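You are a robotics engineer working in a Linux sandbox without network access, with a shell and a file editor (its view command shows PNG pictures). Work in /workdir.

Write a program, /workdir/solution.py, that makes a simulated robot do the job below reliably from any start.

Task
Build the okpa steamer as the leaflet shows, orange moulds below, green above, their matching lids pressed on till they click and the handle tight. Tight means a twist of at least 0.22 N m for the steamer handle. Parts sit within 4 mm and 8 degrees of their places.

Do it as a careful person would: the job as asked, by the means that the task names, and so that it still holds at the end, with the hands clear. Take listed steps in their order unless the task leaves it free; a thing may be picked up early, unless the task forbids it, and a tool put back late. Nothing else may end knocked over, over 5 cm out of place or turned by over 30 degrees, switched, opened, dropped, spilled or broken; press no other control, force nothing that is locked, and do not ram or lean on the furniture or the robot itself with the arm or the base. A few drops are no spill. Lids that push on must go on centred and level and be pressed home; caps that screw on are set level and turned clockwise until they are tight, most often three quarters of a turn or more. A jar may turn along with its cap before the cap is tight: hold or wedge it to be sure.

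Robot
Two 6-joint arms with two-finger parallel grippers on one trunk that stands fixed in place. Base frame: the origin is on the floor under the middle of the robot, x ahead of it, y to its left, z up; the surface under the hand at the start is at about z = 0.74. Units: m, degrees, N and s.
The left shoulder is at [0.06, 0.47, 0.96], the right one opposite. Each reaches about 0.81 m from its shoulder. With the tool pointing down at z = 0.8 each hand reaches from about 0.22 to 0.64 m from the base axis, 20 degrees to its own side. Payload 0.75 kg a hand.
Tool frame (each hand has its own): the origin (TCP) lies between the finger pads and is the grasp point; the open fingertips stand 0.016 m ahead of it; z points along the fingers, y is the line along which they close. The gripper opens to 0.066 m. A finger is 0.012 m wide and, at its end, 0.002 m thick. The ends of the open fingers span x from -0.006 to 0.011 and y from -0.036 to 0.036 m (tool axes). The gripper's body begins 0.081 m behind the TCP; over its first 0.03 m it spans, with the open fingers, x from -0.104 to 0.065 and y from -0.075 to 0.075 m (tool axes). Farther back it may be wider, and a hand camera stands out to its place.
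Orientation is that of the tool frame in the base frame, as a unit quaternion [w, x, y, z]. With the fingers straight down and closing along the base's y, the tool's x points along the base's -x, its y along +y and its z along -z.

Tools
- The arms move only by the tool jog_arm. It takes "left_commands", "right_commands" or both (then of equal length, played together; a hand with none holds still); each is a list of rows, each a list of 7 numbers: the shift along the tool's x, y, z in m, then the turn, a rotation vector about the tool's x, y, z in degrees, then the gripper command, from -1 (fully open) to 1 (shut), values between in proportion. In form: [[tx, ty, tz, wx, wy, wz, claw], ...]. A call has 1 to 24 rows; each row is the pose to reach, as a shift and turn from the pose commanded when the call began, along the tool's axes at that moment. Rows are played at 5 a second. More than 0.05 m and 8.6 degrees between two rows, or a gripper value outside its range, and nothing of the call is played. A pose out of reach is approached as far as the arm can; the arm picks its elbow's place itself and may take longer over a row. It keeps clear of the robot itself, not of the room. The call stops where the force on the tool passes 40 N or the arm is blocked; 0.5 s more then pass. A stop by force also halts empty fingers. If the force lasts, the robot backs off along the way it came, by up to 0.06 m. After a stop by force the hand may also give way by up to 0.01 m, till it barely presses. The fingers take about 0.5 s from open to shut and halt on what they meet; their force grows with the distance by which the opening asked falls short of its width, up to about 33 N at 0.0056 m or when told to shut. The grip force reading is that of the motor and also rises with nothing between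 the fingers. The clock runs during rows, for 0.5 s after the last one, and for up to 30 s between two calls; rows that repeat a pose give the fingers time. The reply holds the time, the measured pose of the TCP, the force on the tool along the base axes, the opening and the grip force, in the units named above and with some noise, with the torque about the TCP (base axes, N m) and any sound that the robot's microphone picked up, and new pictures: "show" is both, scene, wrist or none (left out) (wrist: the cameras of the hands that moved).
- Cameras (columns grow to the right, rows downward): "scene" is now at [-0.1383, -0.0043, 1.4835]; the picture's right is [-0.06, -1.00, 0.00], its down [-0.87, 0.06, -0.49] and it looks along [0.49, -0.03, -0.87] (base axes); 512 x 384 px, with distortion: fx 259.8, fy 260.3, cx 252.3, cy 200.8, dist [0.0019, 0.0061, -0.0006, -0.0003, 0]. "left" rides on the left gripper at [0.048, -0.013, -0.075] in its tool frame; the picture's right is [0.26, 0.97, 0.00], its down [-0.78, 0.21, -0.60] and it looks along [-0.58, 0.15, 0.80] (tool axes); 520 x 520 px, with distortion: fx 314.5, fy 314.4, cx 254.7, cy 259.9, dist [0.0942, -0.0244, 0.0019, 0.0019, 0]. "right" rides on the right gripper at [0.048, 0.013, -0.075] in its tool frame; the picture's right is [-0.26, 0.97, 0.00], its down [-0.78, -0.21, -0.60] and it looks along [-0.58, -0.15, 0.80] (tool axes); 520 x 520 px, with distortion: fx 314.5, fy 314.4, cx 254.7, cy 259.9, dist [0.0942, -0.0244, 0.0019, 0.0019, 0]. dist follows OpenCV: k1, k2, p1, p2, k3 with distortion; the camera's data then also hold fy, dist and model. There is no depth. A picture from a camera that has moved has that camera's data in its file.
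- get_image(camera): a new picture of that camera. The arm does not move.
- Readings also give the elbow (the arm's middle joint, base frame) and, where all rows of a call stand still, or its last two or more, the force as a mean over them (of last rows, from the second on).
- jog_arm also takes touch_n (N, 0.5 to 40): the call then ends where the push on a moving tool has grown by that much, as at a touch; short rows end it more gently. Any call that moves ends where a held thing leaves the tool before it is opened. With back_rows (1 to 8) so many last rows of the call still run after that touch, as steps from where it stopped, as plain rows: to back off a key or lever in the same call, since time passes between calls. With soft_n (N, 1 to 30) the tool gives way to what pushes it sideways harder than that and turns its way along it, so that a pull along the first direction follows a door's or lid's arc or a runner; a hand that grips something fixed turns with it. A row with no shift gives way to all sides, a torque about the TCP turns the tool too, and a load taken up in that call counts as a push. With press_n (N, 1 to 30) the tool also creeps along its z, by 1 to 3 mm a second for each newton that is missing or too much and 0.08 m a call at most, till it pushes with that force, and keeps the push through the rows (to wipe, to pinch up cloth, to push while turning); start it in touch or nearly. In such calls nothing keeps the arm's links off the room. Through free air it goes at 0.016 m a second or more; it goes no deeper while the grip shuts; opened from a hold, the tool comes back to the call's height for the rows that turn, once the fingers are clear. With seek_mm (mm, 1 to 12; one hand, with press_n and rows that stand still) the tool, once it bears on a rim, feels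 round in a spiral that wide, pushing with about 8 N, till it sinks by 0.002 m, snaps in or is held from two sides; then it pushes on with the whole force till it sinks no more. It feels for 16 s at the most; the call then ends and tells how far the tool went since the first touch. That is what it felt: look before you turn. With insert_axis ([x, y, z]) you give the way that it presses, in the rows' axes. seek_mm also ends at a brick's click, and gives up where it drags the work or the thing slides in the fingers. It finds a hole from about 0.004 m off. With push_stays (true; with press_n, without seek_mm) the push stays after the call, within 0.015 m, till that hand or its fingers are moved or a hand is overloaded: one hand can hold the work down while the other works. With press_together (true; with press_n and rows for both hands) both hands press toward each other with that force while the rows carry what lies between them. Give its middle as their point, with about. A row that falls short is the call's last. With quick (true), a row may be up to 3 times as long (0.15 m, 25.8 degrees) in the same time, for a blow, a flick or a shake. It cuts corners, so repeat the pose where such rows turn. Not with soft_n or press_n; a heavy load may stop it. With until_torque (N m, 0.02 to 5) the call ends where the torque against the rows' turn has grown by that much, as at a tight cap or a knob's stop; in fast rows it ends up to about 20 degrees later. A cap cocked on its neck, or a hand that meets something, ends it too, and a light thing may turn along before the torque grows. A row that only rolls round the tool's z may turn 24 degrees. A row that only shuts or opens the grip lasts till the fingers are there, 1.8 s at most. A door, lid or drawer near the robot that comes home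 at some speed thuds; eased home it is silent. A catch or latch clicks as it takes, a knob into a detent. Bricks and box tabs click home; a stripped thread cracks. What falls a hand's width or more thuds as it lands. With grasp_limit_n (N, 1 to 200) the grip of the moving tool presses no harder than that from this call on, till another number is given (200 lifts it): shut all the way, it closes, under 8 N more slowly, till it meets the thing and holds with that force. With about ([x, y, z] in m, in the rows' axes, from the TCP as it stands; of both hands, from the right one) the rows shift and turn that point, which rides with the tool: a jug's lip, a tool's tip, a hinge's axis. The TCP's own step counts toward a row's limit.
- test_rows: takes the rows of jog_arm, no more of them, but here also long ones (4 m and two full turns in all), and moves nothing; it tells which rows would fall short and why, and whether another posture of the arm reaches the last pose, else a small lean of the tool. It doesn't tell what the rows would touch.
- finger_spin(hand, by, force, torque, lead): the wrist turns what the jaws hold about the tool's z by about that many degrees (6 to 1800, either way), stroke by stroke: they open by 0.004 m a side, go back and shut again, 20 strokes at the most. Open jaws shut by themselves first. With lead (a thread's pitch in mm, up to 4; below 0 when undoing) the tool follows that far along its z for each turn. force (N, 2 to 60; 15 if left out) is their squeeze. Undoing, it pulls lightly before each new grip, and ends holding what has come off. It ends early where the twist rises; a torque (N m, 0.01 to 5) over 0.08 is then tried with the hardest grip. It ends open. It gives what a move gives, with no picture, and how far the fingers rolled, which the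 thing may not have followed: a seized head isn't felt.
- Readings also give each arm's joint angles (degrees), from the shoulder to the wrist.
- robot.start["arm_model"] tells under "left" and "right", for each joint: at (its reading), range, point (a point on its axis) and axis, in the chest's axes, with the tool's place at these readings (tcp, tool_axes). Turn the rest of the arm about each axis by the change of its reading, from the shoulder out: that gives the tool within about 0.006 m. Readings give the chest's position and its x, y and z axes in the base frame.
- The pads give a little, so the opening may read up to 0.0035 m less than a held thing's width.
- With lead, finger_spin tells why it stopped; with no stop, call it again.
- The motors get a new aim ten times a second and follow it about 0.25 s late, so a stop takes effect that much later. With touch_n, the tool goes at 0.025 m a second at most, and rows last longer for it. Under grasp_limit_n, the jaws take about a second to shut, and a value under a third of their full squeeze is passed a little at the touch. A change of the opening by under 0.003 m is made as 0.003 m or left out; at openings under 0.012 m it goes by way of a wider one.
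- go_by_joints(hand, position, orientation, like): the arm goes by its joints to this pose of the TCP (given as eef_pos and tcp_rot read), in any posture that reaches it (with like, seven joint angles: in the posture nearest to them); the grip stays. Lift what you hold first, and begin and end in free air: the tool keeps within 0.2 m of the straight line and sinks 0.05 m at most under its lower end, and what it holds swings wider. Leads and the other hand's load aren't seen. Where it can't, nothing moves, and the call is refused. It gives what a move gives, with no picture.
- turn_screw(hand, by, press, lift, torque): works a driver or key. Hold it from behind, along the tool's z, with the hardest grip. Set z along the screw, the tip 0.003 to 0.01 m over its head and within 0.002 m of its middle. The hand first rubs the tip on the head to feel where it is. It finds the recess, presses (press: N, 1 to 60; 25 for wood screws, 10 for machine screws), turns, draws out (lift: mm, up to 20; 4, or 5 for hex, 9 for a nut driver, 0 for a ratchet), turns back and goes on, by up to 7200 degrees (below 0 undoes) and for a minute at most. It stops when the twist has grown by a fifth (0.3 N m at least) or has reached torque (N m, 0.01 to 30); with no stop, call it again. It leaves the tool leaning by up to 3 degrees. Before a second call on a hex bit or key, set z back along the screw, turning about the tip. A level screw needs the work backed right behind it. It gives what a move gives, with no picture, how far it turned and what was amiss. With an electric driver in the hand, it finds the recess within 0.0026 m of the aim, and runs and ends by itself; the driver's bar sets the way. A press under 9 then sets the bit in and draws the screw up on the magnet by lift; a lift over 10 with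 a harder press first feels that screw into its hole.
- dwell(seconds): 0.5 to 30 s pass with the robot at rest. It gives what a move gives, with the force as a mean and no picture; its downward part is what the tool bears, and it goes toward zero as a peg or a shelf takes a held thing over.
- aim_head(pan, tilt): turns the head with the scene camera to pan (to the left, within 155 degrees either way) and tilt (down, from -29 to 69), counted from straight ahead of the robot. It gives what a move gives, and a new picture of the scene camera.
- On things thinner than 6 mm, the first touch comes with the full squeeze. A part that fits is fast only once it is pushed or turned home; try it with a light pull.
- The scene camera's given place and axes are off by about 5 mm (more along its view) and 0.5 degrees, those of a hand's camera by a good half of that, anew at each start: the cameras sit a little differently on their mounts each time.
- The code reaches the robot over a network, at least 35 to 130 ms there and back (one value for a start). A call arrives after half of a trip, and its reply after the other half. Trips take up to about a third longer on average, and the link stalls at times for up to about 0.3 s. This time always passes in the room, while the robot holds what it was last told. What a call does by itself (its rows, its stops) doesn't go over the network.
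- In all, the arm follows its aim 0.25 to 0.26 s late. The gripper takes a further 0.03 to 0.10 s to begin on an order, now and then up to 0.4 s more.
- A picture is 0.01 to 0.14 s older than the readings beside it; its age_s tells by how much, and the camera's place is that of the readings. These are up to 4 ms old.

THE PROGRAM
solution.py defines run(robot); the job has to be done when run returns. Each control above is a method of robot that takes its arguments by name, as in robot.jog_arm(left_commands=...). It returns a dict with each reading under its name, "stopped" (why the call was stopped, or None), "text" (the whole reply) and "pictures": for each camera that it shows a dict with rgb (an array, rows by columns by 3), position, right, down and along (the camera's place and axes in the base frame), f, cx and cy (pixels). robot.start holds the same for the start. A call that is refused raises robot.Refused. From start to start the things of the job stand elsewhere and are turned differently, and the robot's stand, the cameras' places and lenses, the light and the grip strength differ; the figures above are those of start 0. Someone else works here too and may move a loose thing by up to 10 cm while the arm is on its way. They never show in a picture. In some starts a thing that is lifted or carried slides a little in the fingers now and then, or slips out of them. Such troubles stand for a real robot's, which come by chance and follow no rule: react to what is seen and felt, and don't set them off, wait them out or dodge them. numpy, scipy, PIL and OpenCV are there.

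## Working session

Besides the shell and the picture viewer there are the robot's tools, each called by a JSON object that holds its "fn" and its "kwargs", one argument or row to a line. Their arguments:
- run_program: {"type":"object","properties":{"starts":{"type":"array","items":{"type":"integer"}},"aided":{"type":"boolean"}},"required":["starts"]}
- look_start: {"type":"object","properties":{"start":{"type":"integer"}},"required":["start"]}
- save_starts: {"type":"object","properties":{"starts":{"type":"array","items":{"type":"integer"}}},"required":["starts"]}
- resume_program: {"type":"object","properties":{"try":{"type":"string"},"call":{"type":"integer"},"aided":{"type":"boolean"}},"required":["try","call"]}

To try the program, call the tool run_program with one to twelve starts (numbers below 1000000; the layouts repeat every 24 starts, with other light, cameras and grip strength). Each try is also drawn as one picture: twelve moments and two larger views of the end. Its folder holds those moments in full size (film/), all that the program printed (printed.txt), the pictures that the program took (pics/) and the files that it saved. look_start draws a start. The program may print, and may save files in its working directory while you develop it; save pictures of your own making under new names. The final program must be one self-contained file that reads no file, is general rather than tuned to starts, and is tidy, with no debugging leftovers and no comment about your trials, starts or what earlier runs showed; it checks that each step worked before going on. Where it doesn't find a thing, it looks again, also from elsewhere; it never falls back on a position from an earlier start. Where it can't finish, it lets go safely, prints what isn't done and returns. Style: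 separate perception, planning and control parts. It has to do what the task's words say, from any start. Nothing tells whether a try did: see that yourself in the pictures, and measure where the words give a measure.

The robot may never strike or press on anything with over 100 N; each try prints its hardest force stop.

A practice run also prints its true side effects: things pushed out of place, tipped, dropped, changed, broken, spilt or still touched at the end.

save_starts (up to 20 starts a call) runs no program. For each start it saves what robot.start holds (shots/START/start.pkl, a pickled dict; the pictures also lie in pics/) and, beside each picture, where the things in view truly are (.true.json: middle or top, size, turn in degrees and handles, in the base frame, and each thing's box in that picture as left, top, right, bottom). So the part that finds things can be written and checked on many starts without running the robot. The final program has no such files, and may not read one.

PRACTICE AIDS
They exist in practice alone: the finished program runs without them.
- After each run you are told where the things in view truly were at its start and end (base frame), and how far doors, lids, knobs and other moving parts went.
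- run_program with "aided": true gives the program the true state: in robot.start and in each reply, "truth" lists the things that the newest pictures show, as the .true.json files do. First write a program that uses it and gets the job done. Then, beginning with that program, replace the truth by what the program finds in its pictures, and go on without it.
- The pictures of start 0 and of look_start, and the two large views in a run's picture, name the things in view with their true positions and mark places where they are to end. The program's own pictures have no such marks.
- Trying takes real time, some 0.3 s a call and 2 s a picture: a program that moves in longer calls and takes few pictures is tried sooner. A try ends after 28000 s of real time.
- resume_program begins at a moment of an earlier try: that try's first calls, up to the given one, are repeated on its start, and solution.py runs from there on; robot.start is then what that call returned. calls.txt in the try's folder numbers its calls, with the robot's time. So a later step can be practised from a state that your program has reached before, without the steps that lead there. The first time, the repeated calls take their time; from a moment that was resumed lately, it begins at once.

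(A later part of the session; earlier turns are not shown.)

View /tmp/s.png

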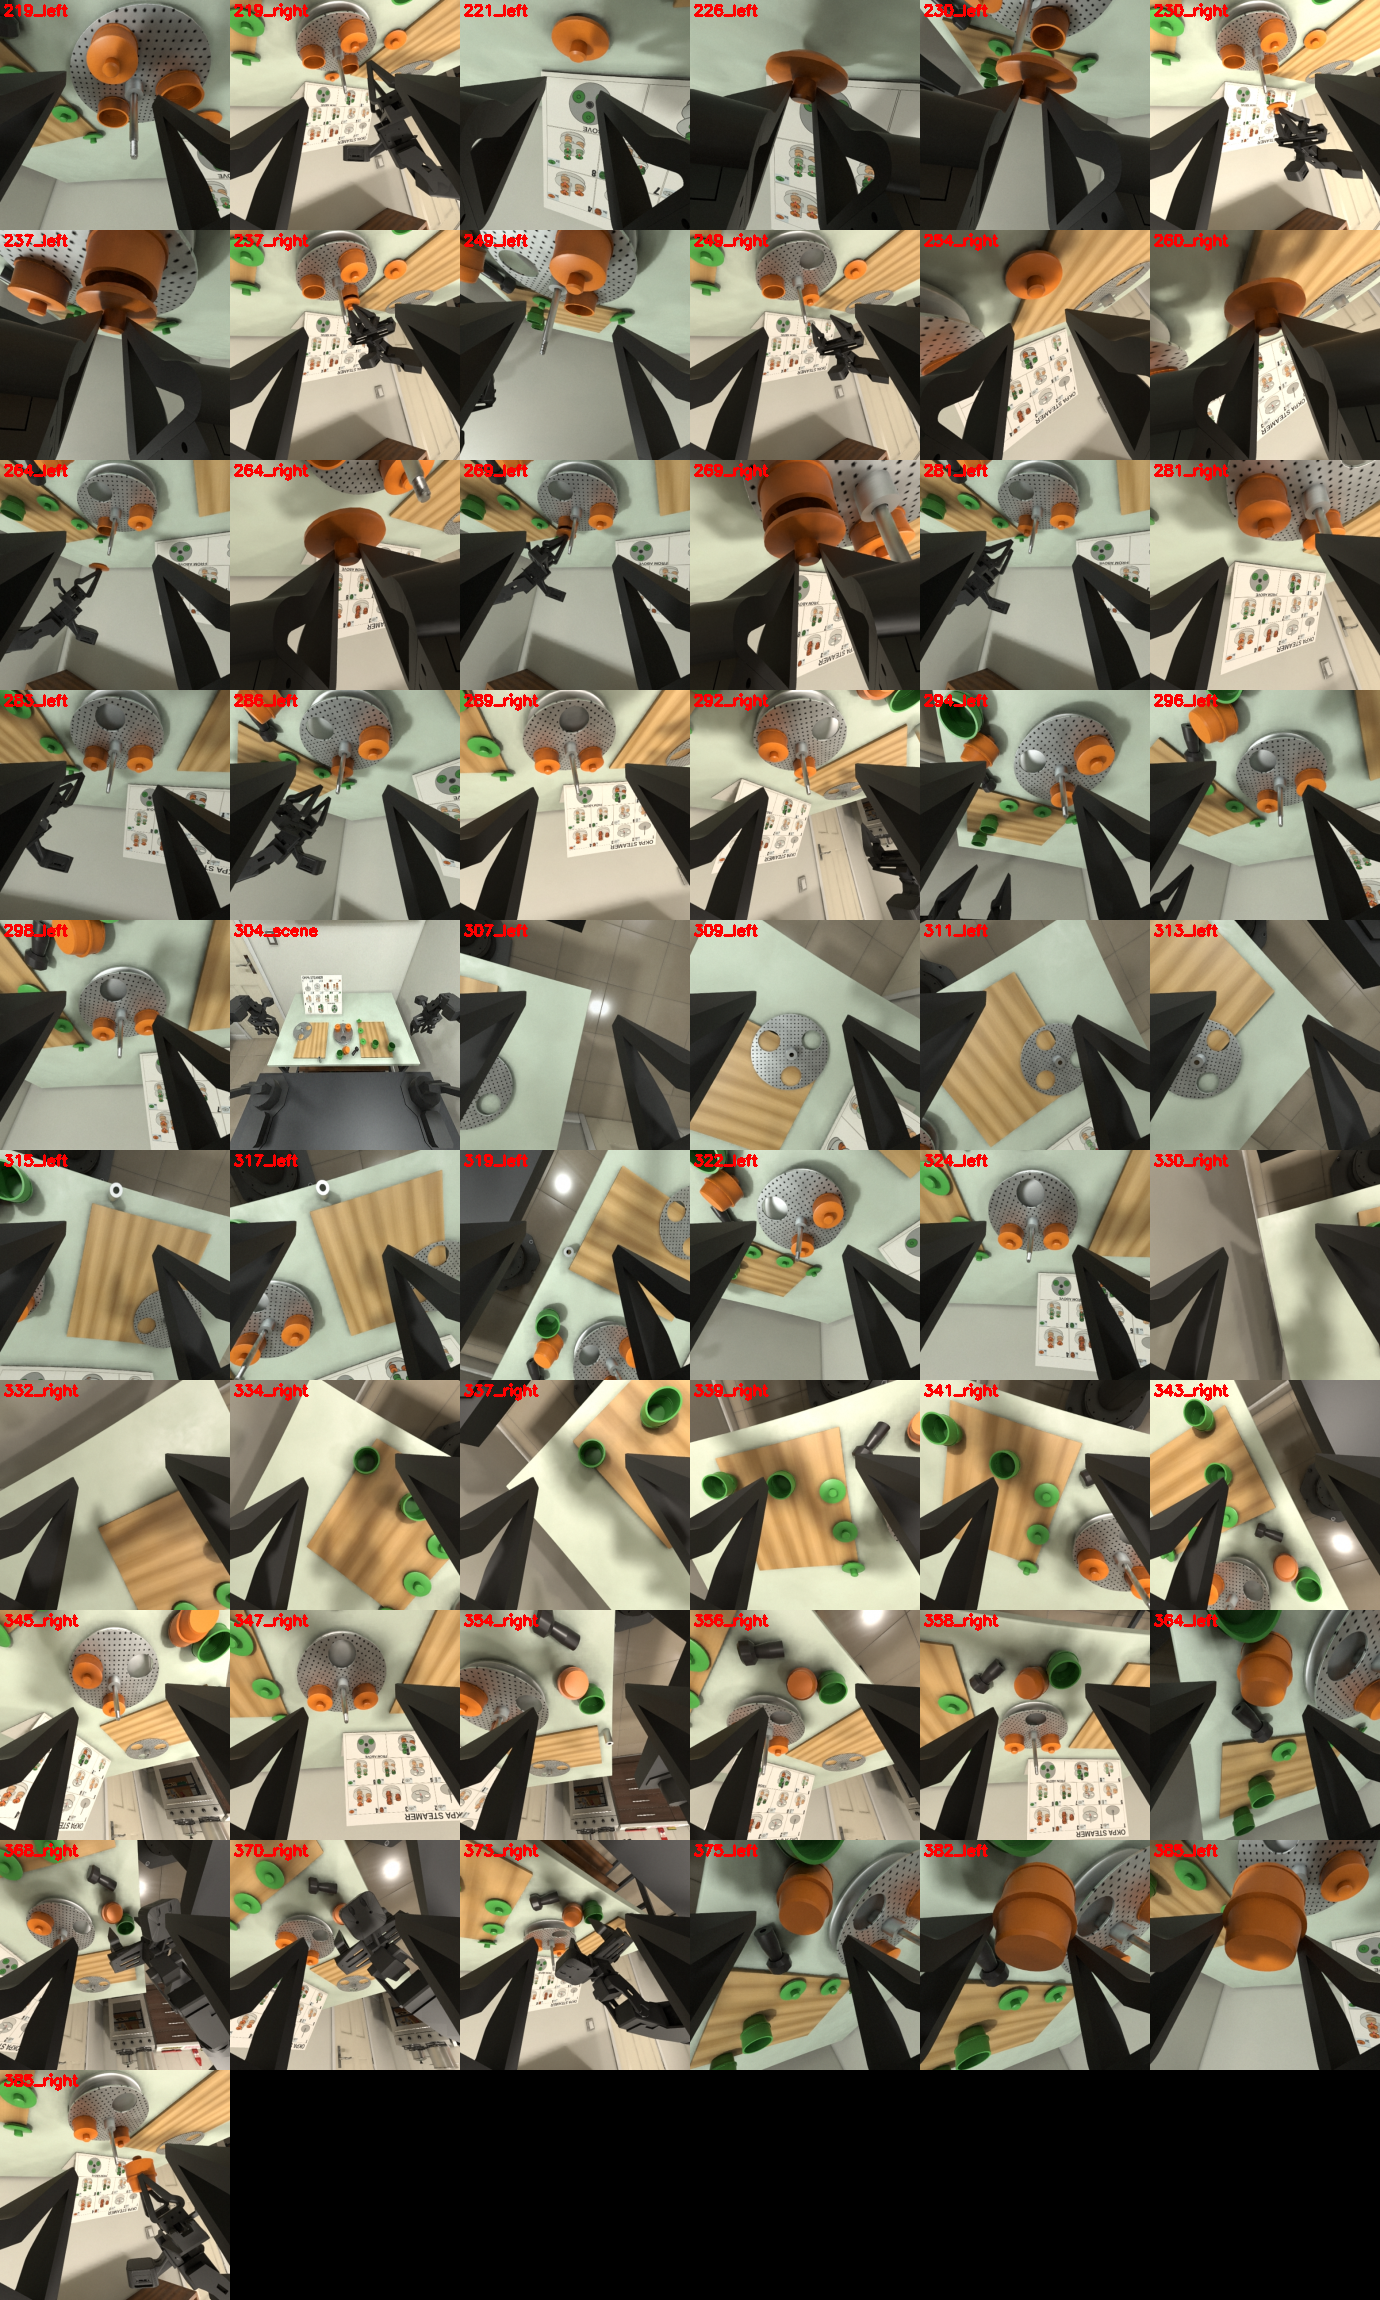

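```bash
cd /workdir; export OMP_NUM_THREADS=1 OPENBLAS_NUM_THREADS=1; python - <<'E'
import cv2,glob,os,numpy as np
rows=[]
for n,k in((353,300),(353,374),(354,342),(355,173),(357,272),(324,90),(338,85),(356,86)):
    num=lambda f:int(os.path.basename(f).split('_')[0])
    fs=sorted(glob.glob(f'runs/036_start{n}/pics/*.png'),key=num);i=[j for j,f in enumerate(fs) if num(f)==k][0]
    ims=[]
    for f in fs[i-6:i+3]:
        im=cv2.resize(cv2.imread(f),(215,215),interpolation=cv2.INTER_AREA);cv2.putText(im,f'{n} '+os.path.basename(f)[:-4],(3,14),0,.5,(0,0,255),1);ims.append(im)
    rows.append(np.hstack(ims))
cv2.imwrite('/tmp/s.png',np.vstack(rows))
E
```

```text
(no output)
```

View /tmp/s.png

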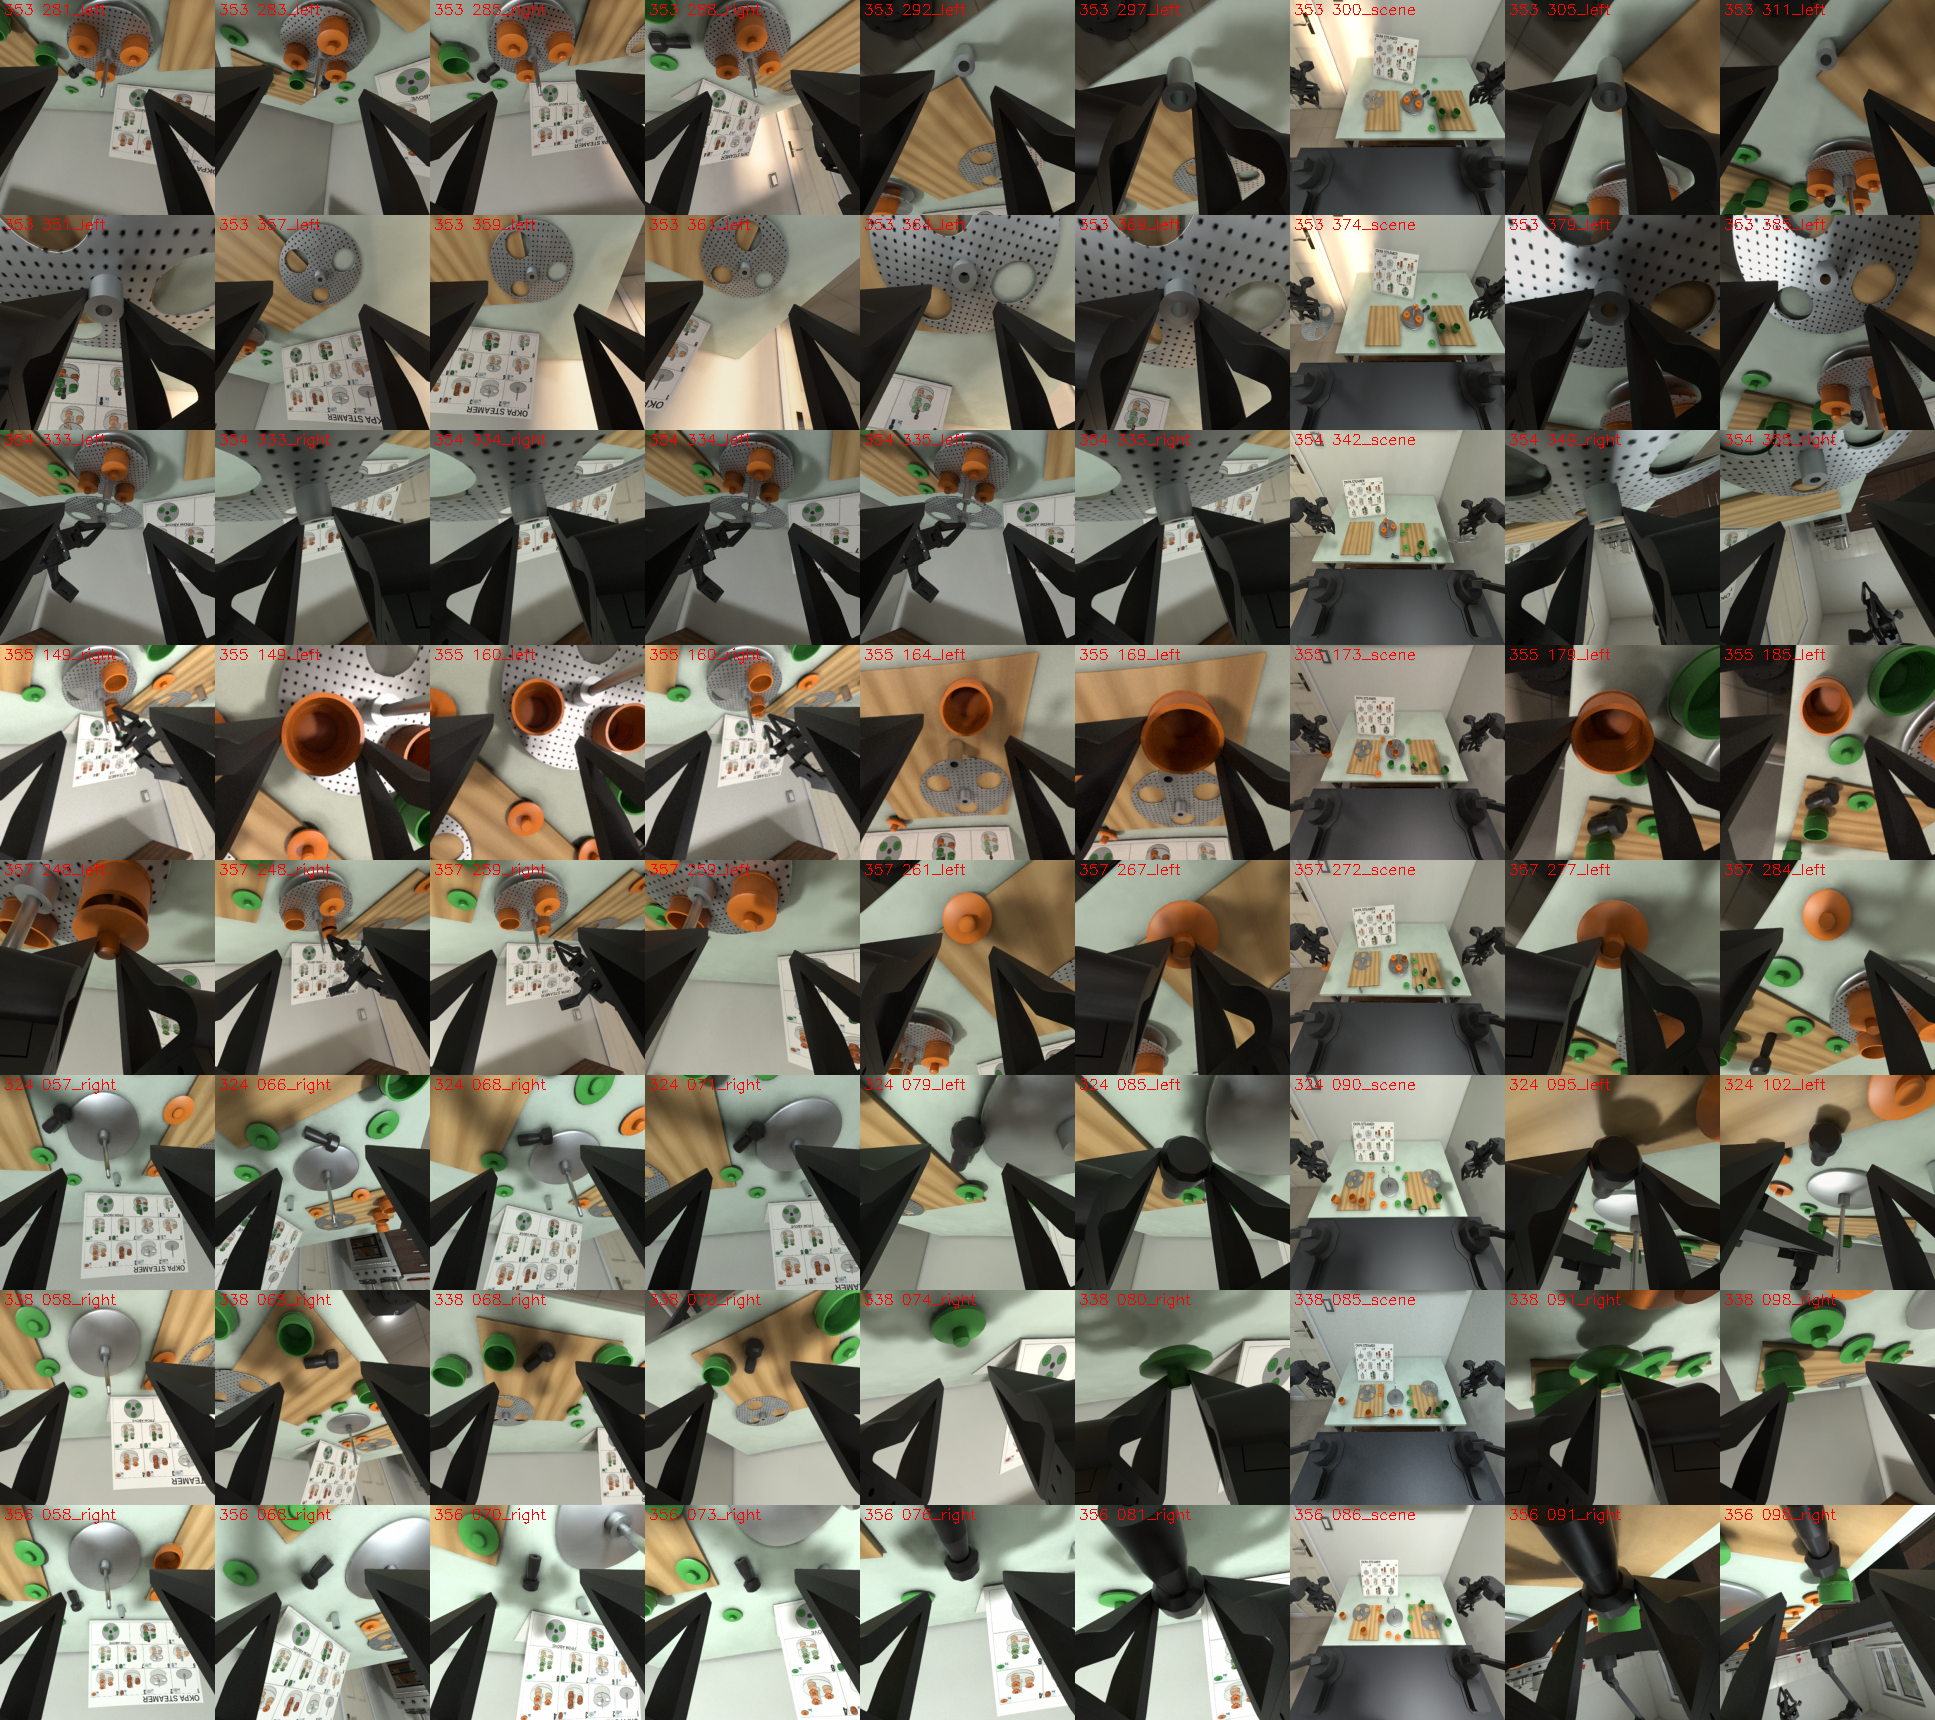

